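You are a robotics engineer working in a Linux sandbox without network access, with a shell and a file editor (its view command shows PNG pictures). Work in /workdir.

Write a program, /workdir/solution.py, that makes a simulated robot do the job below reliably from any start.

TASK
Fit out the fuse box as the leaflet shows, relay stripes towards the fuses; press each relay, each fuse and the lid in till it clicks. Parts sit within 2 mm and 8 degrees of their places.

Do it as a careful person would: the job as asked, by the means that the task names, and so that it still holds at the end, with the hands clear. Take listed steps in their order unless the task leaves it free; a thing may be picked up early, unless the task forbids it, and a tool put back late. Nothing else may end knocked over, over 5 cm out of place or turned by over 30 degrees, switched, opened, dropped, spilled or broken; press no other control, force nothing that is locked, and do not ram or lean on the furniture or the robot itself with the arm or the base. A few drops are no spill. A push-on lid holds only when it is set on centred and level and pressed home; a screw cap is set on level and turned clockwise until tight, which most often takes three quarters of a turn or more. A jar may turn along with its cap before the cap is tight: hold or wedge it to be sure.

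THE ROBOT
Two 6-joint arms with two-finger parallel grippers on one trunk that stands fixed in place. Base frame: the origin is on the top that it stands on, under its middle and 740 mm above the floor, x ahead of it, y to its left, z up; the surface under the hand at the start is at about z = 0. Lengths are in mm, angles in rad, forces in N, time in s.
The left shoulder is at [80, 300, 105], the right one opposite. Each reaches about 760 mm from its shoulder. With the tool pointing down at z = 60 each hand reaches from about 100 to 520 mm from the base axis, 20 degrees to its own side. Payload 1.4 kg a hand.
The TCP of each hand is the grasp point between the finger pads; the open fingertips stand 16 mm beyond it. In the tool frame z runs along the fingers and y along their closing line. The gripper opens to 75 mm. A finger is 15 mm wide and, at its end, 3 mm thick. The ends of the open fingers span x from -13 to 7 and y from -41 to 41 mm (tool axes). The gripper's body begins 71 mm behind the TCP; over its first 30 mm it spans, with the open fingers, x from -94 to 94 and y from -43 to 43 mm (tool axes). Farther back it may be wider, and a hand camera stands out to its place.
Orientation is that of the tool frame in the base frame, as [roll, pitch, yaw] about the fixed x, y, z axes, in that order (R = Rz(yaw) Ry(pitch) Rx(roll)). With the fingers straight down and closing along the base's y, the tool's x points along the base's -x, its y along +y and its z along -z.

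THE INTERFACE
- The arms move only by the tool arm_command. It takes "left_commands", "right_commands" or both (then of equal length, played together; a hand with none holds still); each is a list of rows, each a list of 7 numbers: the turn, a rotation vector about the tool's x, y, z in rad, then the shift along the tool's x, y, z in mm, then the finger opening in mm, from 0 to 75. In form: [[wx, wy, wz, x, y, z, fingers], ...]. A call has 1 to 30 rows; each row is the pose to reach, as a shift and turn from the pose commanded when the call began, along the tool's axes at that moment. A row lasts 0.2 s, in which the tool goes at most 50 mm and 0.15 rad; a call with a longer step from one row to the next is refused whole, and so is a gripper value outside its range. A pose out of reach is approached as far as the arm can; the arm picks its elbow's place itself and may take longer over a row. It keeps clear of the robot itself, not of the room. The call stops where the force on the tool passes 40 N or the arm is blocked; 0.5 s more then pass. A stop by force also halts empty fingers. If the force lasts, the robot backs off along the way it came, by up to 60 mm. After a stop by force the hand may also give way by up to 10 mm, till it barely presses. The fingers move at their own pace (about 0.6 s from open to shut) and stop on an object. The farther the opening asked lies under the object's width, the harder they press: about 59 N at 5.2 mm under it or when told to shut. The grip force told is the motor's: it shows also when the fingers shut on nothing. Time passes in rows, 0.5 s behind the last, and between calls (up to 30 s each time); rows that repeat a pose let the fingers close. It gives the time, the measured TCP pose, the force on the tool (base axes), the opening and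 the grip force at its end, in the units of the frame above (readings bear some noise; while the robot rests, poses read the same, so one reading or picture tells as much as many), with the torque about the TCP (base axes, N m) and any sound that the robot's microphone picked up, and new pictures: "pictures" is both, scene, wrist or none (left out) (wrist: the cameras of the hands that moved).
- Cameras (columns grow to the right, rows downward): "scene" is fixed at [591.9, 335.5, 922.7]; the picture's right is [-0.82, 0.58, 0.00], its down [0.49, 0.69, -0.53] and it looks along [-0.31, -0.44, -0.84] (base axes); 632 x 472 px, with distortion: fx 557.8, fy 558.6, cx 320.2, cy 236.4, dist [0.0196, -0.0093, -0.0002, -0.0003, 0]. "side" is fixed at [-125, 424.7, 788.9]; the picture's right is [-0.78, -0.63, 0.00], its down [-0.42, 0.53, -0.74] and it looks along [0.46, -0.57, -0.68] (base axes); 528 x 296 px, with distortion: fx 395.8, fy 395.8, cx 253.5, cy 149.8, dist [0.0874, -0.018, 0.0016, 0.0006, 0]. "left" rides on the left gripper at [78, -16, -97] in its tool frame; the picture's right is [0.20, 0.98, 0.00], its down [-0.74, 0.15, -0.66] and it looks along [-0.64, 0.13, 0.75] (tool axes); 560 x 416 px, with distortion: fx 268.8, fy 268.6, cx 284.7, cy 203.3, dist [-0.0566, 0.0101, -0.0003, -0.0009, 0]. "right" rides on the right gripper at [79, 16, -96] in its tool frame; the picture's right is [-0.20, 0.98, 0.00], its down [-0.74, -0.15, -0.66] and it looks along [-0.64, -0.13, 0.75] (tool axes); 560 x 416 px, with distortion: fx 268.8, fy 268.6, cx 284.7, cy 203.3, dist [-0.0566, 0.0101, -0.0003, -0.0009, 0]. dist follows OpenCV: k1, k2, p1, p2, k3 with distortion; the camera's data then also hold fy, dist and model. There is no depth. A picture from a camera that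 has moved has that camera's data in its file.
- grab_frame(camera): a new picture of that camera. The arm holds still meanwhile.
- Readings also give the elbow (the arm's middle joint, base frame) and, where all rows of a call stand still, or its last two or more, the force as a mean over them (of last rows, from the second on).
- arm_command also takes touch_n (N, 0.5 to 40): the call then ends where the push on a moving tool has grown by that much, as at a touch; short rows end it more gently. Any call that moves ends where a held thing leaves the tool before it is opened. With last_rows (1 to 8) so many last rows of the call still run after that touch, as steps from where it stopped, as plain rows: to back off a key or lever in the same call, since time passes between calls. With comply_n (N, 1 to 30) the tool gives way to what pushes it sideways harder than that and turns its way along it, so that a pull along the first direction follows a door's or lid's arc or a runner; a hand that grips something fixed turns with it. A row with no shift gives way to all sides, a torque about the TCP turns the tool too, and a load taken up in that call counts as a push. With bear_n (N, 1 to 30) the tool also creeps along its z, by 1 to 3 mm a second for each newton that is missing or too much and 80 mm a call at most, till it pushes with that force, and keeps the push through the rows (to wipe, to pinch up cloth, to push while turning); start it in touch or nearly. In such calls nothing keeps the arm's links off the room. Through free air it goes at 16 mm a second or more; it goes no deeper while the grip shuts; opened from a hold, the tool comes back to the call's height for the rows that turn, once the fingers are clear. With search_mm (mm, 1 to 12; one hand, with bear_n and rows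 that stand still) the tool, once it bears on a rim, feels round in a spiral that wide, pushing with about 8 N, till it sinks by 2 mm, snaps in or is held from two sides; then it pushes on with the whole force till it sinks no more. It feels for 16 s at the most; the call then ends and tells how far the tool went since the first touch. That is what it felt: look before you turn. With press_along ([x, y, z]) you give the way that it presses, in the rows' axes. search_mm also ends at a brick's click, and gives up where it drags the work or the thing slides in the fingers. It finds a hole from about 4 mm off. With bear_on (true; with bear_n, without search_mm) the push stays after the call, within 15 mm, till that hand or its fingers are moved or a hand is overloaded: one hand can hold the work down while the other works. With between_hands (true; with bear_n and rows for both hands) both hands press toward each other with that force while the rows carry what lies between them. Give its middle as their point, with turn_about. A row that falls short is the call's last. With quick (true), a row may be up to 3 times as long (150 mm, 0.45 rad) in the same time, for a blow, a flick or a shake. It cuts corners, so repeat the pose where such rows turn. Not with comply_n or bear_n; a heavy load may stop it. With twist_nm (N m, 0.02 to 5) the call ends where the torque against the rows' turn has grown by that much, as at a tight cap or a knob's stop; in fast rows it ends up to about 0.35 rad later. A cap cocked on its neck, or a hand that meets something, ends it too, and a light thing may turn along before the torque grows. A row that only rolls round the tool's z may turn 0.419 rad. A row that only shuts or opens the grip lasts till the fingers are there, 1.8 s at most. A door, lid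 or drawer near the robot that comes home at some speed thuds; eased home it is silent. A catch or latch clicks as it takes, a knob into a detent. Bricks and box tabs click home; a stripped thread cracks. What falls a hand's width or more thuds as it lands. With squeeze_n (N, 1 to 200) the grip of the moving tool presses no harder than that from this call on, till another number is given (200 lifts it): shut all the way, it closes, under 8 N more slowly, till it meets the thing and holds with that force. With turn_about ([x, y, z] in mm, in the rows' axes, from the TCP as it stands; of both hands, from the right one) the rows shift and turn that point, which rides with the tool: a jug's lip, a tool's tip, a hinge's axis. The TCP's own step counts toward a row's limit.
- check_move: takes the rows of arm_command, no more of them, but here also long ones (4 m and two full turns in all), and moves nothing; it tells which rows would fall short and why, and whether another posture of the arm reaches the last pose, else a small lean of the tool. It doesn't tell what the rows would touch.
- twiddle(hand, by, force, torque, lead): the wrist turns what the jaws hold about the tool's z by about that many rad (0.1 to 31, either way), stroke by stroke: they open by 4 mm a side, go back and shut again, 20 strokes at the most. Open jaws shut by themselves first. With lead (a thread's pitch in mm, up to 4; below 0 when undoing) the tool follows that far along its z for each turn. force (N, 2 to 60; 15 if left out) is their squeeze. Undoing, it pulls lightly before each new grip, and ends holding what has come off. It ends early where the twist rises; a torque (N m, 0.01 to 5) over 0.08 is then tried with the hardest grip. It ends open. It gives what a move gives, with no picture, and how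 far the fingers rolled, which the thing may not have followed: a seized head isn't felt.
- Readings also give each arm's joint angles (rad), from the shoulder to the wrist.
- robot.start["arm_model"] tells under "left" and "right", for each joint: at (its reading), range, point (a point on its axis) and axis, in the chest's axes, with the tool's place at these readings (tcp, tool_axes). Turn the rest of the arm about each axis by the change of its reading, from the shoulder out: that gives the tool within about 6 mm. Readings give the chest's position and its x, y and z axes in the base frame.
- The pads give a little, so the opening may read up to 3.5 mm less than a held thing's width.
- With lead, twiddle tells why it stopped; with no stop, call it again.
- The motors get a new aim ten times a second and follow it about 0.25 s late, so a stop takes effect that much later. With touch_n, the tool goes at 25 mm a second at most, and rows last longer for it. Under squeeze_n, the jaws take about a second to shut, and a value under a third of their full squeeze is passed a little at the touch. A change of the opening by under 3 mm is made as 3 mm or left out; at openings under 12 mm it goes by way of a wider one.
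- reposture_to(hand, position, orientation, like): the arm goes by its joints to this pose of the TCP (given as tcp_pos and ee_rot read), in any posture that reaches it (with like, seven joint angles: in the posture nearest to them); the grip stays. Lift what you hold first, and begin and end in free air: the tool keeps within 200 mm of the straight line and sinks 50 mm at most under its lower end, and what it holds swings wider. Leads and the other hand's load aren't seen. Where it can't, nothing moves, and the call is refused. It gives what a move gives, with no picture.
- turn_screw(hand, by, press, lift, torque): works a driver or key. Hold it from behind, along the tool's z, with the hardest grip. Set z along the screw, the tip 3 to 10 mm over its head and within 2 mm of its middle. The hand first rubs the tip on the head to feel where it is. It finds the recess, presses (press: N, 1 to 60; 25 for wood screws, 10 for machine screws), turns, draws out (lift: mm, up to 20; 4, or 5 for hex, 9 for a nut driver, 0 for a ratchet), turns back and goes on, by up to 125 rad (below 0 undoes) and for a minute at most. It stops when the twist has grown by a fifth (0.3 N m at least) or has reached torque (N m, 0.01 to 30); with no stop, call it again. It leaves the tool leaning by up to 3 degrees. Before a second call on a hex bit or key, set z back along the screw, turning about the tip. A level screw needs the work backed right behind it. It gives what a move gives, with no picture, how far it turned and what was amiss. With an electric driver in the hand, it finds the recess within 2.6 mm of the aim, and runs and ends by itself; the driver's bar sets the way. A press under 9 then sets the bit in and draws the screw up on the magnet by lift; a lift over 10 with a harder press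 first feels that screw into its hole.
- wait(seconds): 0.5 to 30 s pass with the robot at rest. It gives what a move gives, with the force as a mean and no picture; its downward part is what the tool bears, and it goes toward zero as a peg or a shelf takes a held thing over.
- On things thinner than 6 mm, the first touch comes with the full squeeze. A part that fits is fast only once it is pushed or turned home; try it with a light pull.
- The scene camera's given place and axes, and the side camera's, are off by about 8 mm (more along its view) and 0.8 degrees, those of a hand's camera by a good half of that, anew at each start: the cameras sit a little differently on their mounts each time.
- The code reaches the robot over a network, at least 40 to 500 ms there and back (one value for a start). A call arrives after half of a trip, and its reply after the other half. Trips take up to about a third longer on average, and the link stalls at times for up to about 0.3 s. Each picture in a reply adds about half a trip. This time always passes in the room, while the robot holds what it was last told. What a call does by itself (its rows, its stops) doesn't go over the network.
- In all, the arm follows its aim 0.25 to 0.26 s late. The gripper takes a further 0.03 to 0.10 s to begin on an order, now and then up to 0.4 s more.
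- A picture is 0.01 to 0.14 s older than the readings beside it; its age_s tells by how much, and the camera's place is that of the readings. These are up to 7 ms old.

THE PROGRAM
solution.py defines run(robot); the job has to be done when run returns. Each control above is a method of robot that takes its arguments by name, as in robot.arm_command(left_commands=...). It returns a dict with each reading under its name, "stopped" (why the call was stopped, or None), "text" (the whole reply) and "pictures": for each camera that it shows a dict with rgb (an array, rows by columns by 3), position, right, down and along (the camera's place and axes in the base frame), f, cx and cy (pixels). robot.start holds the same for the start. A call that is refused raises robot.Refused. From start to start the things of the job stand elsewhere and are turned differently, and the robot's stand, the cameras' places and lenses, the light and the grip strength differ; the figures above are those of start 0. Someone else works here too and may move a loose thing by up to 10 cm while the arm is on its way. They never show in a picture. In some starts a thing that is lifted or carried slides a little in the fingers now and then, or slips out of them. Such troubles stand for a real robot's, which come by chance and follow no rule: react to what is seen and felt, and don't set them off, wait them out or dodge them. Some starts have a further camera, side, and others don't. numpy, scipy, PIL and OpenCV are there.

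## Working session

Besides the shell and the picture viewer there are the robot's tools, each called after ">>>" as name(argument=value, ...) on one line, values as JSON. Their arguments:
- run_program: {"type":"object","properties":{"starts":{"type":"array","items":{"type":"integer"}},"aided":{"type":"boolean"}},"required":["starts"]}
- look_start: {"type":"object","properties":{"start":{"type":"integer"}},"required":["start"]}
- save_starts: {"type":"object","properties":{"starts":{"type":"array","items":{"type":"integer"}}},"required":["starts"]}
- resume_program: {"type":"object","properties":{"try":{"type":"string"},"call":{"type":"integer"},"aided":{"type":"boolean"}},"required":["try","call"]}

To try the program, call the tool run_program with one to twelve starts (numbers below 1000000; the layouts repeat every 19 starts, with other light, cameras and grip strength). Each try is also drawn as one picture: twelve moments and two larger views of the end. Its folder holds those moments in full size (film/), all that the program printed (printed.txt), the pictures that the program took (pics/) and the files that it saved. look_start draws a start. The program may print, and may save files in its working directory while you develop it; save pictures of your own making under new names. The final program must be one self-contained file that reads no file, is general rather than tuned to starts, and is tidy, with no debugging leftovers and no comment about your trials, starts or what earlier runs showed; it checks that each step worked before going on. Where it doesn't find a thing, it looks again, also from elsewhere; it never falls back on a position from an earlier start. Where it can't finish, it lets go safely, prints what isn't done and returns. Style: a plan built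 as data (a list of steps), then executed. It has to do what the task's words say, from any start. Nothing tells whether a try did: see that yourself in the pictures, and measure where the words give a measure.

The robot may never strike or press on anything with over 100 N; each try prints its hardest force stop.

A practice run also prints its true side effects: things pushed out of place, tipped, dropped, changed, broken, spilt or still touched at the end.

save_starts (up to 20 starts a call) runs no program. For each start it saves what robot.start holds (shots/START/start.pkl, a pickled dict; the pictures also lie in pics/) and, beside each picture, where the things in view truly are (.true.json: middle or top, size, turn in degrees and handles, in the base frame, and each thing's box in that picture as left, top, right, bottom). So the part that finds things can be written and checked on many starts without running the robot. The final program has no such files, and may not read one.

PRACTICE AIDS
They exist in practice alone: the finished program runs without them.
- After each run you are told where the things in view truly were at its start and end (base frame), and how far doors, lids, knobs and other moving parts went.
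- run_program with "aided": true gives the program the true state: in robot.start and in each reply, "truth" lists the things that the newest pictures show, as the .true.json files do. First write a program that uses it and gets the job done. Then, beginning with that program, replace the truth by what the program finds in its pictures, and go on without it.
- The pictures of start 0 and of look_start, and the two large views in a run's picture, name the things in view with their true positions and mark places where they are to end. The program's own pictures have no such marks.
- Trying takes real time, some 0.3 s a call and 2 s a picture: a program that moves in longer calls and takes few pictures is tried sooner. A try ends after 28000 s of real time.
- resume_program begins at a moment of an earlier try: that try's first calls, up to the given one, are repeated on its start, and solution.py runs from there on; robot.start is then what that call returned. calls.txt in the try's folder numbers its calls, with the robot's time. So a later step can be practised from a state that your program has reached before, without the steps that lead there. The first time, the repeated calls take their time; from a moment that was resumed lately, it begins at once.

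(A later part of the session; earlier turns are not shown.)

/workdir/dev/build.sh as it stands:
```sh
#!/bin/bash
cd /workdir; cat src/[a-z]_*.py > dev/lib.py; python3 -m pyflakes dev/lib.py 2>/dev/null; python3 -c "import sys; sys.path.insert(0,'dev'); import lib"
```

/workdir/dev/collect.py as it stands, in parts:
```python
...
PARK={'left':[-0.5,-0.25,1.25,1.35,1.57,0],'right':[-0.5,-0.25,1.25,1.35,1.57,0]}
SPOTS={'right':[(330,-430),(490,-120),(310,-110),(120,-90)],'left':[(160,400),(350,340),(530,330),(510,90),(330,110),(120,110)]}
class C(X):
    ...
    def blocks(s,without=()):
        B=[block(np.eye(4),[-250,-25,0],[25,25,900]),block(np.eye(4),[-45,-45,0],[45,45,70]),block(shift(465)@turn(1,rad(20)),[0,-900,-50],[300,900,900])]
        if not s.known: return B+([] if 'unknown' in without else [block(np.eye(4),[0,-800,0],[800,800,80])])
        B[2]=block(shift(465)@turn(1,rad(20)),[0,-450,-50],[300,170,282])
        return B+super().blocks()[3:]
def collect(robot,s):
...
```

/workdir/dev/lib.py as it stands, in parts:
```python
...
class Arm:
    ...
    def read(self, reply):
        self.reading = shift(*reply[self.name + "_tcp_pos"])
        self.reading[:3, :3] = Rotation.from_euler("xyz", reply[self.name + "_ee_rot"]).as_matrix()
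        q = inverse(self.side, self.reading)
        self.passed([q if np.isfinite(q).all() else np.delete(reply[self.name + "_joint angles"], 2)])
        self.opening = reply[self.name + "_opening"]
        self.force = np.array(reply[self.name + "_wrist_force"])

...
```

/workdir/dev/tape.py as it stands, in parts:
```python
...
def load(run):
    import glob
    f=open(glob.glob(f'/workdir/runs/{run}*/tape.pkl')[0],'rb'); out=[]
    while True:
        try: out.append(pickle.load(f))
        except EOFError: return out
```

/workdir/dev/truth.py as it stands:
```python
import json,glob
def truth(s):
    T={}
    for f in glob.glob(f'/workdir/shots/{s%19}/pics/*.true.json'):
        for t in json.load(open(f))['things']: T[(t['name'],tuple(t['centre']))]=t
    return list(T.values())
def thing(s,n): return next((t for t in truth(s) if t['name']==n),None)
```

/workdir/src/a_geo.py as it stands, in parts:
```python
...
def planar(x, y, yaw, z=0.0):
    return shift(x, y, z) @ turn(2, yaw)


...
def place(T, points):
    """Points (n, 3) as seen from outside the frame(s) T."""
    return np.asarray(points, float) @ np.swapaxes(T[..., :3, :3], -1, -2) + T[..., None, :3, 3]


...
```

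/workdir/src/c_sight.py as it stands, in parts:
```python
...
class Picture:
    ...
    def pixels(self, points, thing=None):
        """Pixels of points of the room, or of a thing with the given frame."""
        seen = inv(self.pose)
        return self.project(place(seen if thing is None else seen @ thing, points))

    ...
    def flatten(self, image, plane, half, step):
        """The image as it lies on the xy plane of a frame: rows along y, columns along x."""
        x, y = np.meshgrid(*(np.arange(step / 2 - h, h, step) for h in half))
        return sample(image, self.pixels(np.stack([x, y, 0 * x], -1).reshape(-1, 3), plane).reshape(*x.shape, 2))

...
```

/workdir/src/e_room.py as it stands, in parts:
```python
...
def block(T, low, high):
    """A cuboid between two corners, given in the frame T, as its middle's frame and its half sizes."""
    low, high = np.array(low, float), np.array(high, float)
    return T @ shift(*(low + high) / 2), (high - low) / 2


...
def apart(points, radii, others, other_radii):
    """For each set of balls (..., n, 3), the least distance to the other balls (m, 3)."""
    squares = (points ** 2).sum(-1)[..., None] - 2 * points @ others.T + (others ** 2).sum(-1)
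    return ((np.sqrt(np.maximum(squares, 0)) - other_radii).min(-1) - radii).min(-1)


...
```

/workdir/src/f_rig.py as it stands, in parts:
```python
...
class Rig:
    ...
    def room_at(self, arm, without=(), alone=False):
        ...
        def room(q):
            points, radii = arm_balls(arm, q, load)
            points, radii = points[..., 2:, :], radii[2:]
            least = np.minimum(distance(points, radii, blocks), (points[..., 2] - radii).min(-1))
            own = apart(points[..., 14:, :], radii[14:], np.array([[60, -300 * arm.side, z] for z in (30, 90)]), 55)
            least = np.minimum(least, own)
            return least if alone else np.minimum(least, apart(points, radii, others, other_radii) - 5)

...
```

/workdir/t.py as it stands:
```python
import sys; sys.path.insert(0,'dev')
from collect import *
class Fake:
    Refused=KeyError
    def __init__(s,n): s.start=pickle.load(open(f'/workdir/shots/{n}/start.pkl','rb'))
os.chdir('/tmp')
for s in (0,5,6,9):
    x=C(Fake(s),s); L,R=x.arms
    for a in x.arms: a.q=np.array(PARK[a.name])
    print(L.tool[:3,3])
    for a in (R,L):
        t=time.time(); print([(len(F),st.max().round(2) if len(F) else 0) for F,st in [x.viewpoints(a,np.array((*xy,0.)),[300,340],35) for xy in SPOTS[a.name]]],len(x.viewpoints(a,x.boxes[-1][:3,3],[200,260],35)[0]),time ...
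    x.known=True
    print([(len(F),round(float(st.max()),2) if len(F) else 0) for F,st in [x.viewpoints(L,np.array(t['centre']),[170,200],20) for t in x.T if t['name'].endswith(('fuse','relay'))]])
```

View /workdir/start0/pics/000_scene.png

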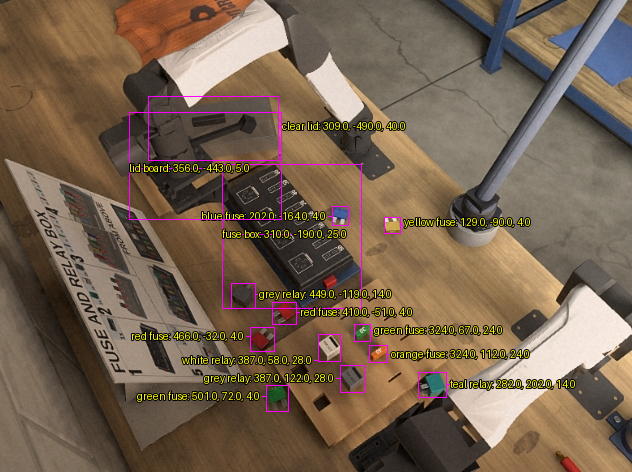

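```bash
cd /workdir; cat dev/lay.py; python3 dev/lay.py; ls shots/0 shots/0/pics; cat shots/0/pics/000_scene.true.json | head -c 2500
```

```text
import sys; sys.path.insert(0,'/workdir/dev')
from truth import *
import numpy as np, cv2
COL=dict(red=(0,0,220),yellow=(0,220,220),green=(0,160,0),blue=(220,60,0),orange=(0,130,255),grey=(120,120,120),white=(255,255,255),teal=(160,160,0))
k=.3
def P(x,y): return (int((520-y)*k),int((760-x)*k))
ims=[]
for s in range(19):
    im=np.full((int(860*k),int(1220*k),3),(170,200,220),np.uint8)
    T=sorted(truth(s),key=lambda t:-t['size'][0]*t['size'][1])
    for t in T:
        c=np.array(t['centre'][:2]); a=np.radians(t['yaw']); R=np.array([[np.cos(a),-np.sin(a)],[np.sin(a),np.cos(a)]]); sz=np.array(t['size'][:2])
        if t['tilt']>45: sz=np.array([t['size'][2],t['size'][1]])
        pts=np.array([P(*(c+R@(sz/2*e))) for e in ((1,1),(1,-1),(-1,-1),(-1,1))])
        col=COL.get(t['name'].split()[0])
        if col: cv2.fillPoly(im,[pts],col)
        else: cv2.polylines(im,[pts],True,(0,0,0),1)
        if t['name']=='fuse box':
            cv2.circle(im,P(*(c+R@[-140,0])),3,(0,0,255),-1); cv2.line(im,P(*(c+R@[-100,30])),P(*(c+R@[100,30])),(90,90,90),3)
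    for y in (300,-300): cv2.circle(im,P(60,y),int(50*k),(0,0,0),1)
    cv2.circle(im,P(0,0),int(45*k),(0,0,0),1)
    cv2.putText(im,str(s),(5,20),0,.7,(0,0,0),2); cv2.rectangle(im,(0,0),(im.shape[1]-1,im.shape[0]-1),(0,0,0))
    ims.append(im)
ims.append(ims[0]*0)
cv2.imwrite('/workdir/v/a.png',np.vstack([np.hstack(ims[i:i+4]) for i in range(0,20,4)]))
shots/0:
pics
start.pkl

shots/0/pics:
000_left.json
000_left.png
000_left.true.json
000_right.json
000_right.png
000_right.true.json
000_scene.json
000_scene.png
000_scene.true.json
000_side.json
000_side.png
000_side.true.json
{"time_s": 0.0, "things": [{"name": "fuse box", "centre": [310.0, -190.0, 25.0], "size": [300.0, 136.0, 50.0], "yaw": -90.0, "tilt": 0, "foot_top_z": [0.0, 50.0], "box": [222, 164, 361, 308]}, {"name": "red fuse", "centre": [410.0, -51.0, 4.0], "size": [9.0, 29.0, 34.0], "yaw": 2.0, "tilt": 88, "foot_top_z": [-1.0, 9.0], "box": [272, 302, 296, 324]}, {"name": "yellow fuse", "centre": [129.0, -90.0, 4.0], "size": [9.0, 29.0, 34.0], "yaw": -120.0, "tilt": 88, "foot_top_z": [-1.0, 9.0], "box": [384, 217, 400, 233]}, {"name": "green fuse", "centre": [501.0, 72.0, 4.0], "size": [9.0, 29.0, 34.0], "yaw": 76.0, "tilt": 88, "foot_top_z": [-1.0, 9.0], "box": [266, 385, 288, 411]}, {"name": "blue fuse", "centre": [202.0, -164.0, 4.0], "size": [9.0, 29.0, 34.0], "yaw": 39.0, "tilt": 88, "foot_top_z": [-1.0, 9.0], "box": [332, 206, 348, 225]}, {"name": "yellow fuse", "centre": [358.0, 224.0, 4.0], "size": [9.0, 29.0, 34.0], "yaw": -18.0, "tilt": 88, "foot_top_z": [-1.0, 9.0]}, {"name": "orange fuse", "centre": [324.0, 112.0, 24.0], "size": [9.0, 29.0, 34.0], "yaw": 90.0, "tilt": 0, "foot_top_z": [7.0, 42.0], "box": [369, 345, 387, 362]}, {"name": "green fuse", "centre": [324.0, 67.0, 24.0], "size": [9.0, 29.0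, 34.0], "yaw": 90.0, "tilt": 0, "foot_top_z": [7.0, 42.0], "box": [354, 324, 370, 341]}, {"name": "red fuse", "centre": [466.0, -32.0, 4.0], "size": [9.0, 29.0, 34.0], "yaw": -165.0, "tilt": 88, "foot_top_z": [-1.0, 9.0], "box": [250, 327, 274, 351]}, {"name": "grey relay", "centre": [387.0, 122.0, 28.0], "size": [28.0, 28.0, 37.0], "yaw": 90.0, "tilt": 0, "foot_top_z": [9.0, 46.0], "box": [340, 365, 364, 392]}, {"name": "white relay", "centre": [387.0, 58.0, 28.0], "size": [28.0, 28.0, 37.0], "yaw": 90.0, "tilt": 0, "foot_top_z": [9.0, 46.0], "box": [318, 334, 340, 361]}, {"name": "grey relay", "centre": [449.0, -119.0, 14.0], "size": [28.0, 28.0, 37.0], "yaw": -157.0, "tilt": 90, "foot_top_z": [0.0, 28.0], "box": [231, 283, 255, 308]}, {"name": "teal relay", "centre": [282.0, 202.0, 14.0], "size": [28.0, 28.0, 37.0], "yaw": 19.0, "tilt": 90, "foot_top_z": [0.0, 28.0], "box": [418, 372, 446, 397]}, {"name": "clear lid", "centre": [309.0, -490.0, 40.0], "size": [270.0, 120.0, 62.0], "yaw": 156.0, "tilt": 0, "foot_top_z": [9.0, 71.0], "box": [148, 96, 278, 160]}, {"name": "lid board", "centre": [356.0, -443.0, 5.0], "size": [150.0, 290.0, 9.0], "yaw": -90.0, "tilt": 0, "foot_top_z": [0.0, 9.0], "box": [129, 112, 281, 219]}, {"name": "black plug", "centre": [327.0,
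```

View /workdir/v/a.png

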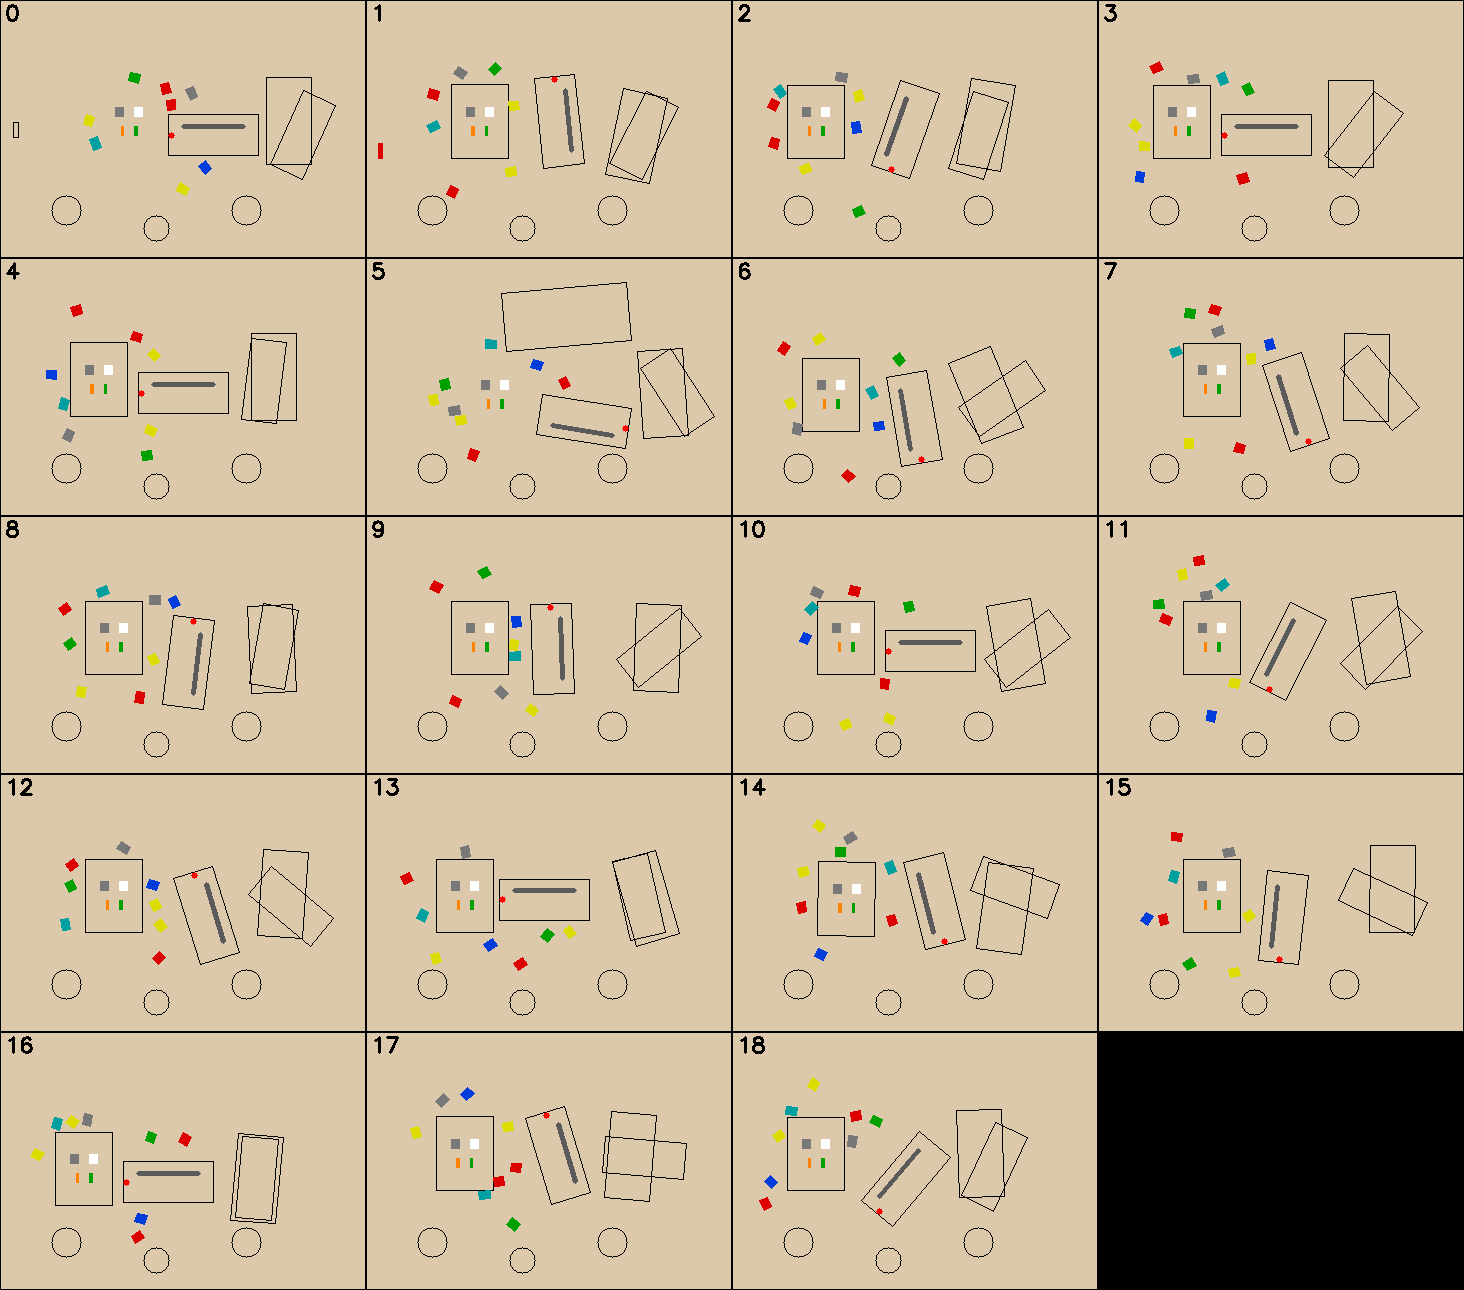

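```bash
cd /workdir; python3 - <<'E'
import re
p='src/f_rig.py'; s=open(p).read()
s=s.replace("points, radii = points[..., 2:, :], radii[2:]","points, radii = points[..., 3:, :], radii[3:]").replace("apart(points[..., 14:, :], radii[14:],","apart(points[..., 13:, :], radii[13:],")
open(p,'w').write(s)
p='dev/collect.py'; s=open(p).read()
s=s.replace("[block(np.eye(4),[0,-800,0],[800,800,80])]","[block(np.eye(4),[170,-800,0],[800,800,72]),block(np.eye(4),[0,-200,0],[800,200,52])]")
open(p,'w').write(s)
E
dev/build.sh; python3 t.py
```

```text
[296.8 428.2 343.4]
[(158, np.float64(0.99)), (138, np.float64(0.99)), (184, np.float64(0.99)), (37, np.float64(0.99))] 150 0.35078883171081543
[(0, 0), (142, np.float64(0.99)), (24, np.float64(0.77)), (95, np.float64(0.9)), (181, np.float64(0.99)), (7, np.float64(0.97))] 63 0.23276591300964355
[(28, 0.99), (134, 0.99), (2, 0.57), (95, 0.99), (354, 0.99), (385, 0.99), (320, 0.99), (24, 0.99), (325, 0.99), (230, 0.99), (16, 0.94), (523, 0.99)]
[296.8 428.2 343.4]
[(156, np.float64(0.99)), (142, np.float64(0.99)), (179, np.float64(0.99)), (25, np.float64(0.99))] 63 0.2340865135192871
[(0, 0), (160, np.float64(0.99)), (24, np.float64(0.76)), (71, np.float64(0.94)), (191, np.float64(0.99)), (15, np.float64(0.97))] 46 0.2646198272705078
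[(235, 0.99), (385, 0.99), (358, 0.99), (112, 0.98), (278, 0.99), (329, 0.99), (279, 0.99), (19, 0.99), (333, 0.99), (242, 0.99), (474, 0.99), (19, 0.99)]
[296.8 428.2 343.4]
[(156, np.float64(0.99)), (146, np.float64(0.99)), (173, np.float64(0.99)), (22, np.float64(0.99))] 174 0.23685264587402344
[(0, 0), (161, np.float64(0.99)), (24, np.float64(0.77)), (84, np.float64(0.9)), (194, np.float64(0.99)), (8, np.float64(0.97))] 83 0.26996564865112305
[(304, 0.99), (341, 0.99), (10, 0.98), (199, 0.99), (103, 0.99), (347, 0.99), (341, 0.99), (191, 0.99), (363, 0.99), (307, 0.99), (235, 0.99), (246, 0.99)]
[296.8 428.2 343.4]
[(163, np.float64(0.99)), (135, np.float64(0.99)), (190, np.float64(0.99)), (32, np.float64(0.99))] 153 0.29560184478759766
[(0, 0), (161, np.float64(0.99)), (24, np.float64(0.75)), (72, np.float64(0.91)), (193, np.float64(0.99)), (15, np.float64(0.97))] 101 0.3030517101287842
[(154, 0.99), (83, 0.99), (0, 0), (43, 0.97), (39, 0.98), (291, 0.99), (258, 0.99), (148, 0.99), (281, 0.99), (206, 0.99), (337, 0.99), (200, 0.99)]
```

```bash
cd /workdir; sed -i 's/(160,400),(350,340)/(210,430),(380,330)/' dev/collect.py; python3 t.py | head -3; cat solution.py
```

```text
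[296.8 428.2 343.4]
[(158, np.float64(0.99)), (138, np.float64(0.99)), (184, np.float64(0.99)), (37, np.float64(0.99))] 150 0.31520533561706543
[(3, np.float64(0.89)), (177, np.float64(0.99)), (24, np.float64(0.77)), (95, np.float64(0.9)), (181, np.float64(0.99)), (7, np.float64(0.97))] 63 0.22176122665405273
import sys; sys.path.insert(0,'/workdir/dev')
from collect import *
def run(robot): collect(robot,start_no())
```

>>> run_program(starts=[0,1,2,5,6,9])

```text
start 0: the program ran to its end; ended at 209 s after 84 calls; force stops 0; side effects: none; picture: runs/018_start0/film.png
truly, at the start (base frame, mm): fuse box middle [310.0, -190.0, 25.0], turned -90.0 degrees; red fuse middle [410.0, -51.0, 4.0], turned 2.0 degrees; yellow fuse middle [129.0, -90.0, 4.0], turned -120.0 degrees; green fuse middle [501.0, 72.0, 4.0], turned 76.0 degrees; blue fuse middle [202.0, -164.0, 4.0], turned 39.0 degrees; yellow fuse middle [358.0, 224.0, 4.0], turned -18.0 degrees; orange fuse middle [324.0, 112.0, 24.0], turned 90.0 degrees; green fuse middle [324.0, 67.0, 24.0], turned 90.0 degrees; red fuse middle [466.0, -32.0, 4.0], turned -165.0 degrees; grey relay middle [387.0, 122.0, 28.0], turned 90.0 degrees; white relay middle [387.0, 58.0, 28.0], turned 90.0 degrees; grey relay middle [449.0, -119.0, 14.0], turned -157.0 degrees; teal relay middle [282.0, 202.0, 14.0], turned 19.0 degrees; clear lid middle [309.0, -490.0, 40.0], turned 156.0 degrees; lid board middle [356.0, -443.0, 5.0], turned -90.0 degrees; black plug middle [327.0, 467.0, 8.0], turned 0.0 degrees
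truly, at the end (base frame, mm): fuse box middle [310.0, -190.0, 25.0], turned -90.0 degrees; red fuse middle [410.0, -51.0, 4.0], turned 2.0 degrees; yellow fuse middle [129.0, -90.0, 4.0], turned -120.0 degrees; green fuse middle [501.0, 72.0, 4.0], turned 76.0 degrees; blue fuse middle [202.0, -164.0, 4.0], turned 39.0 degrees; yellow fuse middle [358.0, 224.0, 4.0], turned -18.0 degrees; orange fuse middle [324.0, 112.0, 24.0], turned 90.0 degrees; green fuse middle [324.0, 67.0, 24.0], turned 90.0 degrees; red fuse middle [466.0, -32.0, 4.0], turned -165.0 degrees; grey relay middle [387.0, 122.0, 28.0], turned 90.0 degrees; white relay middle [387.0, 58.0, 28.0], turned 90.0 degrees; grey relay middle [449.0, -119.0, 14.0], turned -157.0 degrees; teal relay middle [282.0, 202.0, 14.0], turned 19.0 degrees; clear lid middle [309.0, -490.0, 40.0], turned 156.0 degrees; lid board middle [356.0, -443.0, 5.0], turned -90.0 degrees; red plug middle [187.0, 417.0, 8.0], turned 0.0 degrees
right 6 150 289 [ 0.3  0.  -0.5  0.7  1.7  0.5]
left 6 63 367 [ 0.  -0.1 -0.3  0.4 -0.2  0.3]
0 [-1.3 -0.1 -0.2 -0.7 -0.4  0. ]

start 1: the program ran to its end; ended at 172 s after 79 calls; force stops 0; side effects: none; picture: runs/018_start1/film.png
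truly, at the start (base frame, mm): fuse box middle [356.0, -124.0, 25.0], turned -174.0 degrees; red fuse middle [120.0, 232.0, 4.0], turned 155.0 degrees; yellow fuse middle [407.0, 27.0, 4.0], turned -86.0 degrees; green fuse middle [531.0, 89.0, 4.0], turned 135.0 degrees; yellow fuse middle [187.0, 36.0, 4.0], turned 97.0 degrees; orange fuse middle [324.0, 163.0, 24.0], turned 90.0 degrees; green fuse middle [324.0, 118.0, 24.0], turned 90.0 degrees; red fuse middle [445.0, 295.0, 4.0], turned -106.0 degrees; grey relay middle [387.0, 172.0, 28.0], turned 90.0 degrees; white relay middle [387.0, 108.0, 28.0], turned 90.0 degrees; grey relay middle [517.0, 205.0, 14.0], turned -123.0 degrees; teal relay middle [338.0, 296.0, 14.0], turned -61.0 degrees; clear lid middle [309.0, -408.0, 40.0], turned 153.0 degrees; lid board middle [306.0, -383.0, 5.0], turned -102.0 degrees; fuse and relay board middle [355.0, 140.0, 10.0], turned -90.0 degrees; red plug middle [257.0, 472.0, 8.0], turned 0.0 degrees
truly, at the end (base frame, mm): fuse box middle [356.0, -124.0, 25.0], turned -174.0 degrees; red fuse middle [120.0, 232.0, 4.0], turned 155.0 degrees; yellow fuse middle [407.0, 27.0, 4.0], turned -86.0 degrees; green fuse middle [531.0, 89.0, 4.0], turned 135.0 degrees; blue fuse middle [214.0, 167.0, 4.0], turned 96.0 degrees; yellow fuse middle [187.0, 36.0, 4.0], turned 97.0 degrees; orange fuse middle [324.0, 163.0, 24.0], turned 90.0 degrees; green fuse middle [324.0, 118.0, 24.0], turned 90.0 degrees; red fuse middle [445.0, 295.0, 4.0], turned -106.0 degrees; grey relay middle [387.0, 172.0, 28.0], turned 90.0 degrees; white relay middle [387.0, 108.0, 28.0], turned 90.0 degrees; grey relay middle [517.0, 205.0, 14.0], turned -123.0 degrees; teal relay middle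 [338.0, 296.0, 14.0], turned -61.0 degrees; clear lid middle [309.0, -408.0, 40.0], turned 153.0 degrees; lid board middle [306.0, -383.0, 5.0], turned -102.0 degrees; red plug middle [257.0, 472.0, 8.0], turned 0.0 degrees
right 6 161 352 [ 0.  -0.   0.2  0.5 -0.8 -0.5]
left (210, 430) no place to look from
left 6 109 281 [ 0.  -0.4 -0.3  2.3  1.1 -1. ]
green fuse [531.0, 89.0, 4.0] no place to look from
1 [ 0.  -1.  -0.4 -0.4  0.5  0. ]

start 2: the program ran to its end; ended at 184 s after 82 calls; force stops 0; side effects: none; picture: runs/018_start2/film.png
truly, at the start (base frame, mm): fuse box middle [329.0, -57.0, 25.0], turned -19.0 degrees; red fuse middle [411.0, 382.0, 4.0], turned -26.0 degrees; yellow fuse middle [198.0, 275.0, 4.0], turned 117.0 degrees; green fuse middle [55.0, 98.0, 4.0], turned 116.0 degrees; blue fuse middle [335.0, 106.0, 4.0], turned 7.0 degrees; yellow fuse middle [440.0, 98.0, 4.0], turned -166.0 degrees; orange fuse middle [324.0, 262.0, 24.0], turned 90.0 degrees; green fuse middle [324.0, 217.0, 24.0], turned 90.0 degrees; red fuse middle [283.0, 379.0, 4.0], turned 166.0 degrees; grey relay middle [387.0, 272.0, 28.0], turned 90.0 degrees; white relay middle [387.0, 208.0, 28.0], turned 90.0 degrees; grey relay middle [503.0, 155.0, 14.0], turned -98.0 degrees; teal relay middle [456.0, 359.0, 14.0], turned 35.0 degrees; clear lid middle [309.0, -302.0, 40.0], turned 162.0 degrees; fuse and relay board middle [354.0, 240.0, 10.0], turned -90.0 degrees; lid board middle [344.0, -327.0, 5.0], turned -100.0 degrees
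truly, at the end (base frame, mm): fuse box middle [329.0, -57.0, 25.0], turned -19.0 degrees; red fuse middle [411.0, 382.0, 4.0], turned -26.0 degrees; yellow fuse middle [198.0, 275.0, 4.0], turned 117.0 degrees; green fuse middle [55.0, 98.0, 4.0], turned 116.0 degrees; blue fuse middle [335.0, 106.0, 4.0], turned 7.0 degrees; yellow fuse middle [440.0, 98.0, 4.0], turned -166.0 degrees; orange fuse middle [324.0, 262.0, 24.0], turned 90.0 degrees; green fuse middle [324.0, 217.0, 24.0], turned 90.0 degrees; red fuse middle [283.0, 379.0, 4.0], turned 166.0 degrees; grey relay middle [387.0, 272.0, 28.0], turned 90.0 degrees; white relay middle [387.0, 208.0, 28.0], turned 90.0 degrees; grey relay middle [503.0, 155.0, 14.0], turned -98.0 degrees; teal relay middle [456.0, 359.0, 14.0], turned 35.0 degrees; clear lid middle [309.0, -302.0, 40.0], turned 162.0 degrees; lid board middle [344.0, -327.0, 5.0], turned -100.0 degrees; red plug middle [257.0, 572.0, 8.0], turned 0.0 degrees
right 6 150 351 [ 0.   0.  -0.4  1.   0.2  0. ]
left 6 113 355 [0.1 0.  0.1 0.3 0.7 0.5]
2 [-0.3  0.9  0.3 -0.1 -0.   0. ]

start 5: the program ran to its end; ended at 167 s after 82 calls; force stops 0; side effects: none; picture: runs/018_start5/film.png
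truly, at the start (base frame, mm): fuse box middle [214.0, -206.0, 25.0], turned 81.0 degrees; red fuse middle [103.0, 162.0, 4.0], turned -18.0 degrees; yellow fuse middle [287.0, 294.0, 4.0], turned 7.0 degrees; green fuse middle [338.0, 257.0, 4.0], turned -168.0 degrees; blue fuse middle [403.0, -50.0, 4.0], turned 70.0 degrees; yellow fuse middle [219.0, 204.0, 4.0], turned 97.0 degrees; orange fuse middle [274.0, 112.0, 24.0], turned 90.0 degrees; green fuse middle [274.0, 67.0, 24.0], turned 90.0 degrees; red fuse middle [343.0, -142.0, 4.0], turned -150.0 degrees; grey relay middle [337.0, 122.0, 28.0], turned 90.0 degrees; white relay middle [337.0, 58.0, 28.0], turned 90.0 degrees; grey relay middle [251.0, 224.0, 14.0], turned 97.0 degrees; teal relay middle [473.0, 104.0, 14.0], turned 87.0 degrees; clear lid middle [311.0, -519.0, 40.0], turned 33.0 degrees; fuse box leaflet middle [563.0, -148.0, 133.0], turned -85.0 degrees; lid board middle [309.0, -470.0, 5.0], turned -86.0 degrees
truly, at the end (base frame, mm): fuse box middle [214.0, -206.0, 25.0], turned 81.0 degrees; red fuse middle [103.0, 162.0, 4.0], turned -18.0 degrees; yellow fuse middle [287.0, 294.0, 4.0], turned 7.0 degrees; green fuse middle [338.0, 257.0, 4.0], turned -168.0 degrees; blue fuse middle [403.0, -50.0, 4.0], turned 70.0 degrees; yellow fuse middle [219.0, 204.0, 4.0], turned 97.0 degrees; orange fuse middle [274.0, 112.0, 24.0], turned 90.0 degrees; green fuse middle [274.0, 67.0, 24.0], turned 90.0 degrees; red fuse middle [343.0, -142.0, 4.0], turned -150.0 degrees; grey relay middle [337.0, 122.0, 28.0], turned 90.0 degrees; white relay middle [337.0, 58.0, 28.0], turned 90.0 degrees; grey relay middle [251.0, 224.0, 14.0], turned 97.0 degrees; teal relay middle [473.0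, 104.0, 14.0], turned 87.0 degrees; clear lid middle [311.0, -519.0, 40.0], turned 33.0 degrees; lid board middle [309.0, -470.0, 5.0], turned -86.0 degrees; black plug middle [277.0, 467.0, 8.0], turned 0.0 degrees
right 6 63 325 [ 0.6  0.4  0.1 -0.1  1.8 -1.5]
left 6 46 352 [ 0.1  0.1  0.2  0.8 -0.9 -0.5]
5 [ 0.7 -0.  -0.2  1.3 -0.   0. ]

start 6: the program ran to its end; ended at 180 s after 86 calls; force stops 0; side effects: none; picture: runs/018_start6/film.png
truly, at the start (base frame, mm): fuse box middle [225.0, -87.0, 25.0], turned 10.0 degrees; red fuse middle [458.0, 347.0, 4.0], turned -33.0 degrees; yellow fuse middle [275.0, 325.0, 4.0], turned -158.0 degrees; green fuse middle [422.0, -38.0, 4.0], turned -141.0 degrees; blue fuse middle [200.0, 31.0, 4.0], turned -83.0 degrees; yellow fuse middle [490.0, 231.0, 4.0], turned 124.0 degrees; orange fuse middle [274.0, 212.0, 24.0], turned 90.0 degrees; green fuse middle [274.0, 167.0, 24.0], turned 90.0 degrees; red fuse middle [34.0, 132.0, 4.0], turned -135.0 degrees; grey relay middle [337.0, 222.0, 28.0], turned 90.0 degrees; white relay middle [337.0, 158.0, 28.0], turned 90.0 degrees; grey relay middle [190.0, 302.0, 14.0], turned 173.0 degrees; teal relay middle [312.0, 52.0, 14.0], turned 30.0 degrees; clear lid middle [291.0, -381.0, 40.0], turned -55.0 degrees; lid board middle [303.0, -327.0, 5.0], turned -68.0 degrees; fuse and relay board middle [304.0, 190.0, 10.0], turned -90.0 degrees
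truly, at the end (base frame, mm): fuse box middle [225.0, -87.0, 25.0], turned 10.0 degrees; red fuse middle [458.0, 347.0, 4.0], turned -33.0 degrees; yellow fuse middle [275.0, 325.0, 4.0], turned -158.0 degrees; green fuse middle [422.0, -38.0, 4.0], turned -141.0 degrees; blue fuse middle [200.0, 31.0, 4.0], turned -83.0 degrees; yellow fuse middle [490.0, 231.0, 4.0], turned 124.0 degrees; orange fuse middle [274.0, 212.0, 24.0], turned 90.0 degrees; green fuse middle [274.0, 167.0, 24.0], turned 90.0 degrees; red fuse middle [34.0, 132.0, 4.0], turned -135.0 degrees; grey relay middle [337.0, 222.0, 28.0], turned 90.0 degrees; white relay middle [337.0, 158.0, 28.0], turned 90.0 degrees; grey relay middle [190.0, 302.0, 14.0], turned 173.0 degrees; teal relay middle [312.0, 52.0, 14.0], turned 30.0 degrees; clear lid middle [291.0, -381.0, 40.0], turned -55.0 degrees; lid board middle [303.0, -327.0, 5.0], turned -68.0 degrees; red plug middle [207.0, 522.0, 8.0], turned 0.0 degrees
right 6 174 366 [ 0.2  0.  -0.2  0.7 -0.7  0.5]
left 6 83 339 [-0.1  0.1 -0.  -0.7  0.3 -0.6]
6 [ 0.1  0.8 -0.1  0.5 -0.7  0. ]

start 9: the program ran to its end; ended at 198 s after 81 calls; force stops 0; side effects: none; picture: runs/018_start9/film.png
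truly, at the start (base frame, mm): fuse box middle [316.0, -101.0, 25.0], turned -178.0 degrees; red fuse middle [142.0, 222.0, 4.0], turned 68.0 degrees; yellow fuse middle [331.0, 27.0, 4.0], turned -6.0 degrees; green fuse middle [571.0, 125.0, 4.0], turned -61.0 degrees; blue fuse middle [408.0, 18.0, 4.0], turned 6.0 degrees; yellow fuse middle [112.0, -34.0, 4.0], turned -128.0 degrees; orange fuse middle [324.0, 162.0, 24.0], turned 90.0 degrees; green fuse middle [324.0, 117.0, 24.0], turned 90.0 degrees; red fuse middle [524.0, 285.0, 4.0], turned -119.0 degrees; grey relay middle [387.0, 172.0, 28.0], turned 90.0 degrees; white relay middle [387.0, 108.0, 28.0], turned 90.0 degrees; grey relay middle [171.0, 68.0, 14.0], turned 44.0 degrees; teal relay middle [292.0, 23.0, 14.0], turned -87.0 degrees; clear lid middle [320.0, -457.0, 40.0], turned -51.0 degrees; fuse and relay board middle [354.0, 140.0, 10.0], turned -90.0 degrees; lid board middle [320.0, -453.0, 5.0], turned -92.0 degrees
truly, at the end (base frame, mm): fuse box middle [316.0, -101.0, 25.0], turned -178.0 degrees; red fuse middle [142.0, 222.0, 4.0], turned 68.0 degrees; yellow fuse middle [331.0, 27.0, 4.0], turned -6.0 degrees; green fuse middle [571.0, 125.0, 4.0], turned -61.0 degrees; blue fuse middle [408.0, 18.0, 4.0], turned 6.0 degrees; yellow fuse middle [112.0, -34.0, 4.0], turned -128.0 degrees; orange fuse middle [324.0, 162.0, 24.0], turned 90.0 degrees; green fuse middle [324.0, 117.0, 24.0], turned 90.0 degrees; grey relay middle [387.0, 172.0, 28.0], turned 90.0 degrees; white relay middle [387.0, 108.0, 28.0], turned 90.0 degrees; grey relay middle [171.0, 68.0, 14.0], turned 44.0 degrees; teal relay middle [292.0, 23.0, 14.0], turned -87.0 degrees; clear lid middle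 [320.0, -457.0, 40.0], turned -51.0 degrees; lid board middle [320.0, -453.0, 5.0], turned -92.0 degrees; red plug middle [257.0, 472.0, 8.0], turned 0.0 degrees; red plug middle [292.0, 507.0, 8.0], turned 0.0 degrees
right 6 153 350 [-0.2 -0.1  0.2 -0.1 -0.6 -0.3]
left 6 101 330 [ 0.  -0.  -0.1  0.4  0.4 -0.2]
green fuse [571.0, 125.0, 4.0] no place to look from
9 [-0.1 -1.2  0.1  0.1 -0.6  0. ]
```

```bash
cd /workdir; cat > dev/dat.py <<'E'
from collect import *
def data(s): return pickle.load(open(f'/workdir/v/data{s}.pkl','rb'))
def sheet(ims,cols,name='a',scale=1):
    h=max(i.shape[0] for i in ims); w=max(i.shape[1] for i in ims)
    ims=[np.pad(np.clip(i if i.ndim==3 else np.dstack([i]*3),0,255).astype(np.uint8),((0,h-i.shape[0]),(0,w-i.shape[1]),(0,0))) for i in ims]
    while len(ims)%cols: ims.append(ims[0]*0)
    im=np.vstack([np.hstack(ims[i:i+cols]) for i in range(0,len(ims),cols)])
    cv2.imwrite(f'/workdir/v/{name}.png',cv2.resize(im[...,::-1],None,fx=scale,fy=scale,interpolation=cv2.INTER_AREA if scale<1 else cv2.INTER_CUBIC))
E
cat > t.py <<'E'
import sys; sys.path.insert(0,'dev')
from dat import *
x,P=data(6)
sheet([p.rgb for p in P if p.tag=='survey']+[p.rgb for p in P if p.tag=='box'][:2],3,scale=0.9)
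E
python3 t.py; ls -la v/*.pkl
```

```text
-rw-r--r-- 1 agent agent    54906 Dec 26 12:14 v/cal.pkl
-rw-r--r-- 1 agent agent 26344423 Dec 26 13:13 v/data0.pkl
-rw-r--r-- 1 agent agent 24209610 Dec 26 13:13 v/data1.pkl
-rw-r--r-- 1 agent agent 26344532 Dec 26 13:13 v/data2.pkl
-rw-r--r-- 1 agent agent 26344431 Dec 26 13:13 v/data5.pkl
-rw-r--r-- 1 agent agent 26344446 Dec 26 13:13 v/data6.pkl
-rw-r--r-- 1 agent agent 25632845 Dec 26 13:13 v/data9.pkl
-rw-r--r-- 1 agent agent    17907 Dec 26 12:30 v/s3_cal.pkl
-rw-r--r-- 1 agent agent    18720 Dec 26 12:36 v/s3_fuse.pkl
-rw-r--r-- 1 agent agent        0 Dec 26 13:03 v/s3_lid.pkl
-rw-r--r-- 1 agent agent    21071 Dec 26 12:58 v/s3_relay.pkl
-rw-r--r-- 1 agent agent    22663 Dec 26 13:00 v/s3_relay2.pkl
-rw-r--r-- 1 agent agent    75403 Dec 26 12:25 v/views.pkl
```

View /workdir/v/a.png

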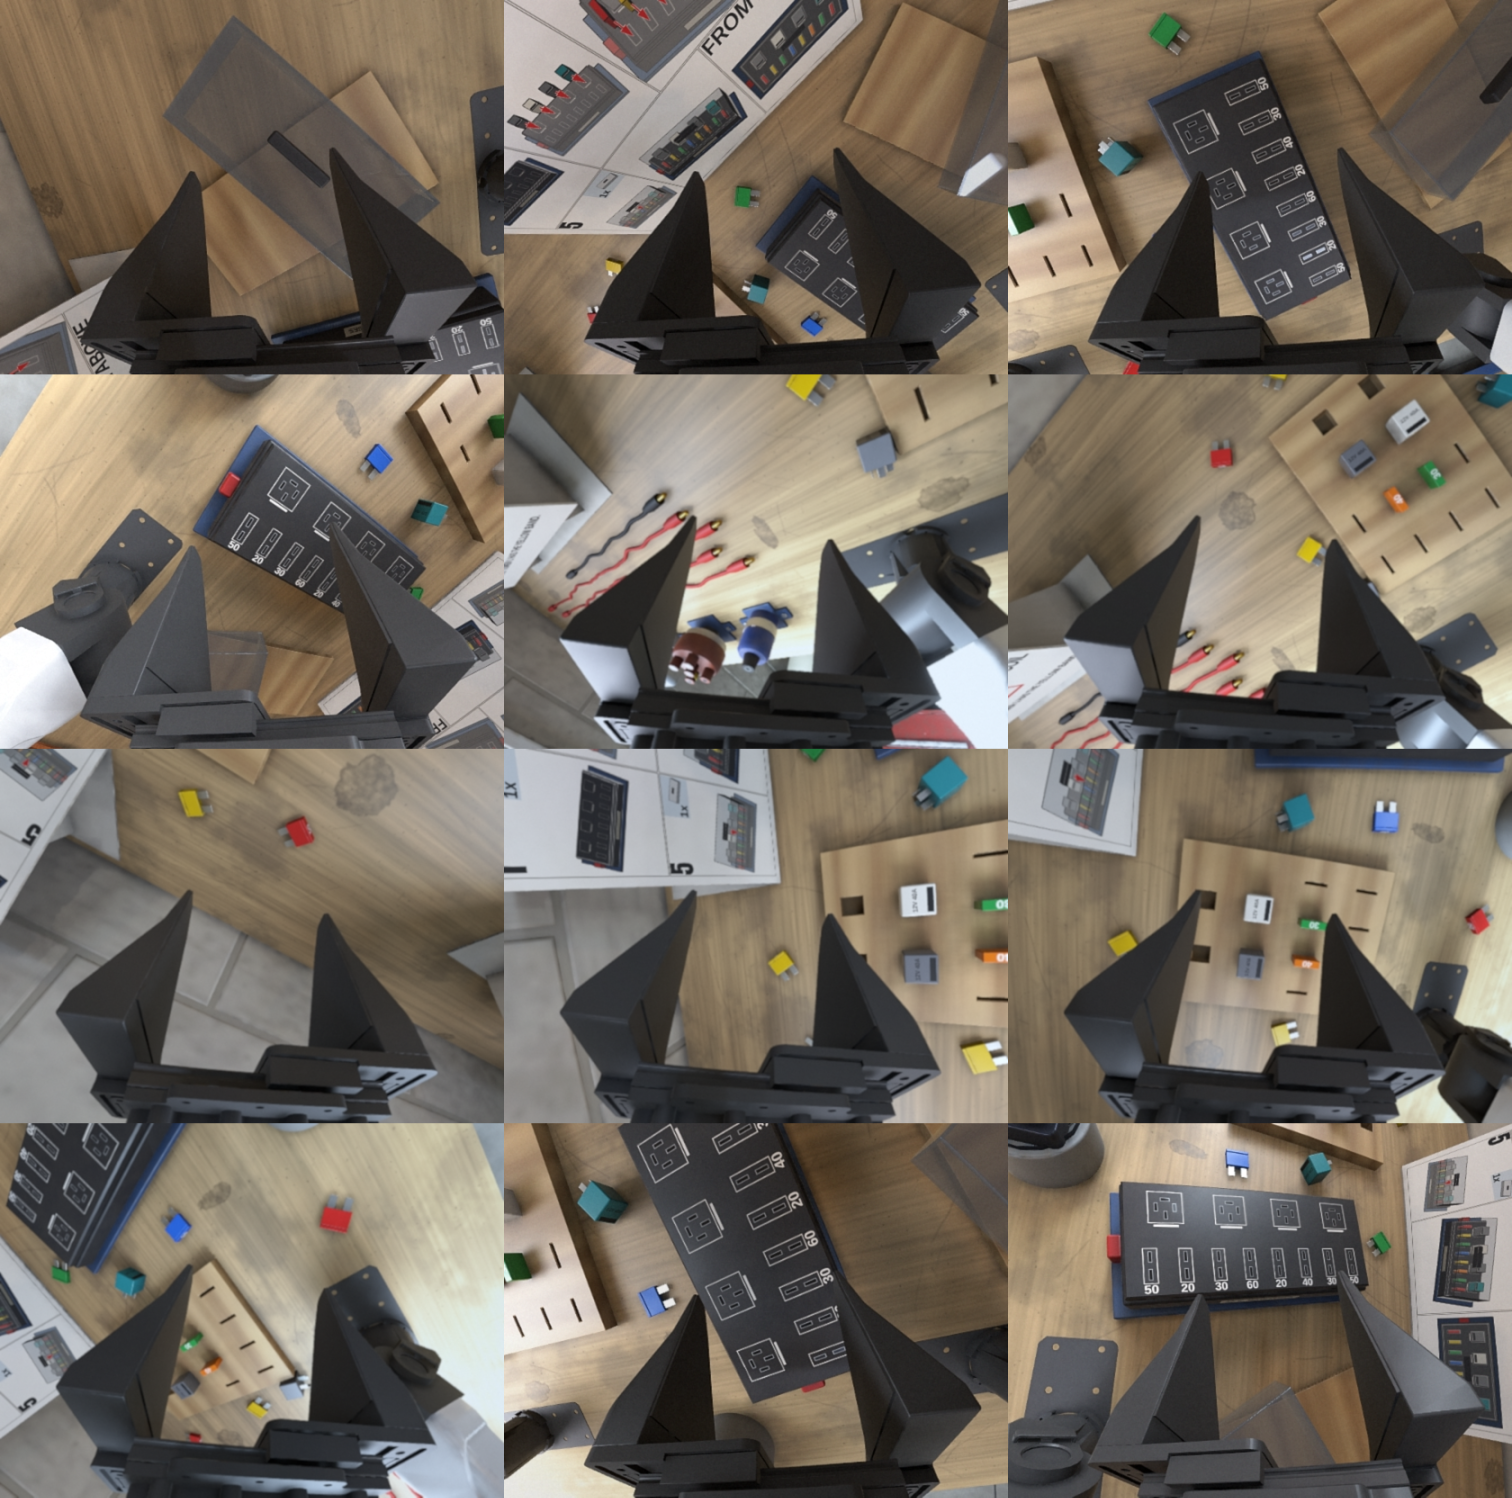

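```bash
cd /workdir; cat > t.py <<'E'
import sys; sys.path.insert(0,'dev')
from dat import *
ims=[]
for s in (0,1,2,5,6,9):
    x,P=data(s); row=[]
    for p in P:
        if isinstance(p.tag,dict) and 'lid' not in p.tag['name']:
            u=p.pixels([p.tag['centre']])[0]
            row.append(cv2.resize(cv2.getRectSubPix(p.rgb,(90,90),tuple(map(float,u))),None,fx=1.5,fy=1.5,interpolation=cv2.INTER_CUBIC))
    ims+=row+[row[0]*0]*(12-len(row))
sheet(ims,12)
E
python3 t.py
```

```text
(no output)
```

View /workdir/v/a.png

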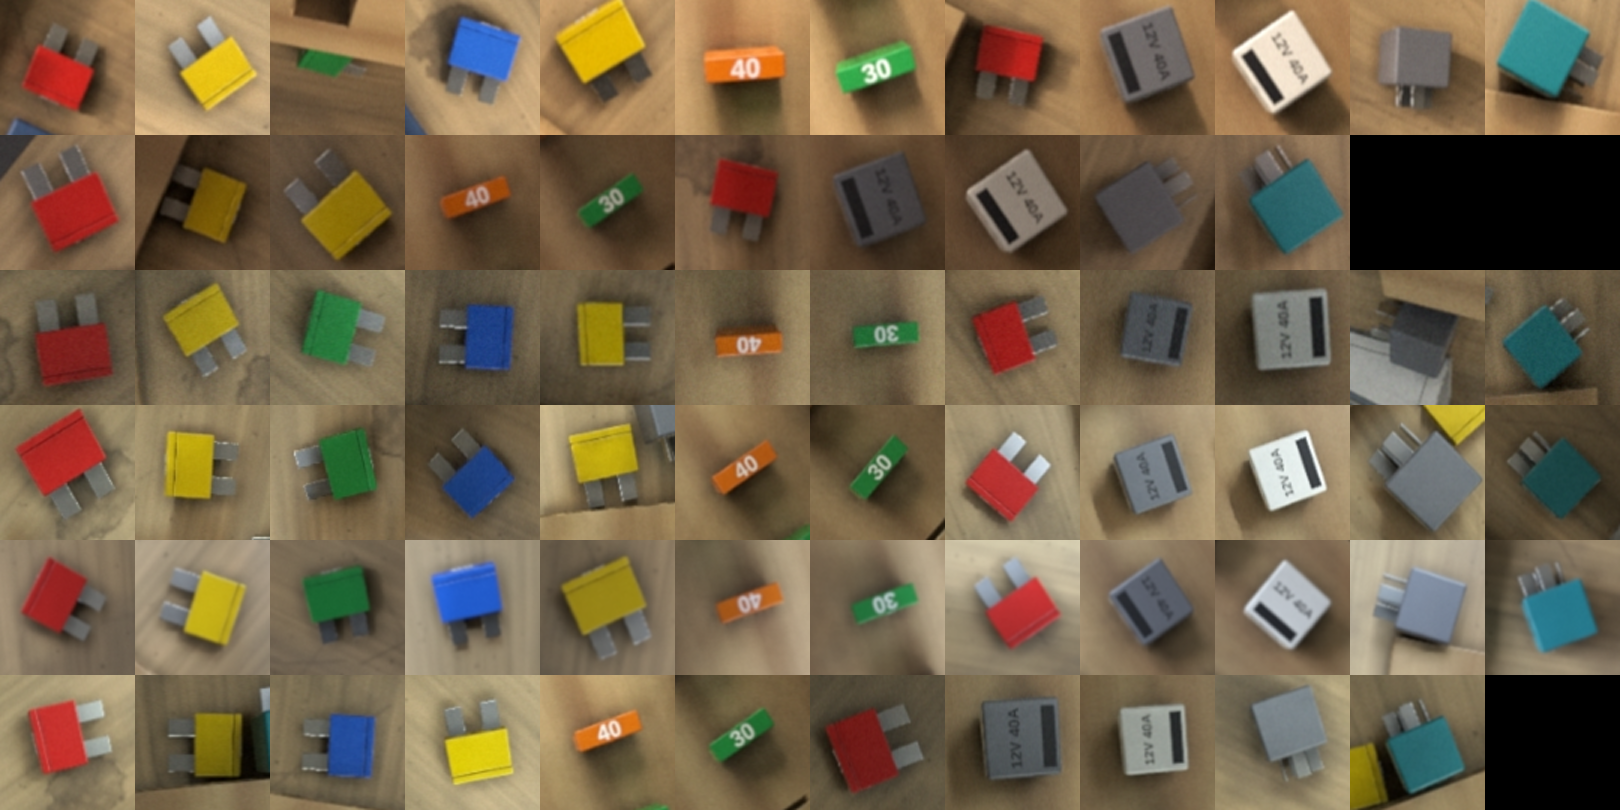

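```bash
cd /workdir; cat > t.py <<'E'
import sys; sys.path.insert(0,'dev')
from dat import *
ims=[]
for s in (0,1,2,5,6,9):
    x,P=data(s); plane=planar(340,-40,math.pi/2,8); half=(560,340)
    acc=0; W=1e-9
    for p in P:
        if not isinstance(p.tag,str): continue
        X,Y=np.meshgrid(*(np.arange(1-h,h,2) for h in half)); pts=place(plane,np.stack([X,Y,0*X],-1).reshape(-1,3))
        d=pts-p.pose[:3,3]; r=np.linalg.norm(d,axis=1); w=((-d[:,2]/r)**6/(r/300)**6).reshape(X.shape)*(d@p.pose[:3,2]>.4*r).reshape(X.shape)
        w=w*p.flatten(p.free,plane,half,2)
        acc=acc+p.flatten(p.rgb,plane,half,2)*w[...,None]; W=W+w
    ims.append((acc/W[...,None])[:,::-1])
sheet(ims,2,scale=1.35)
E
python3 t.py
```

```text
(no output)
```

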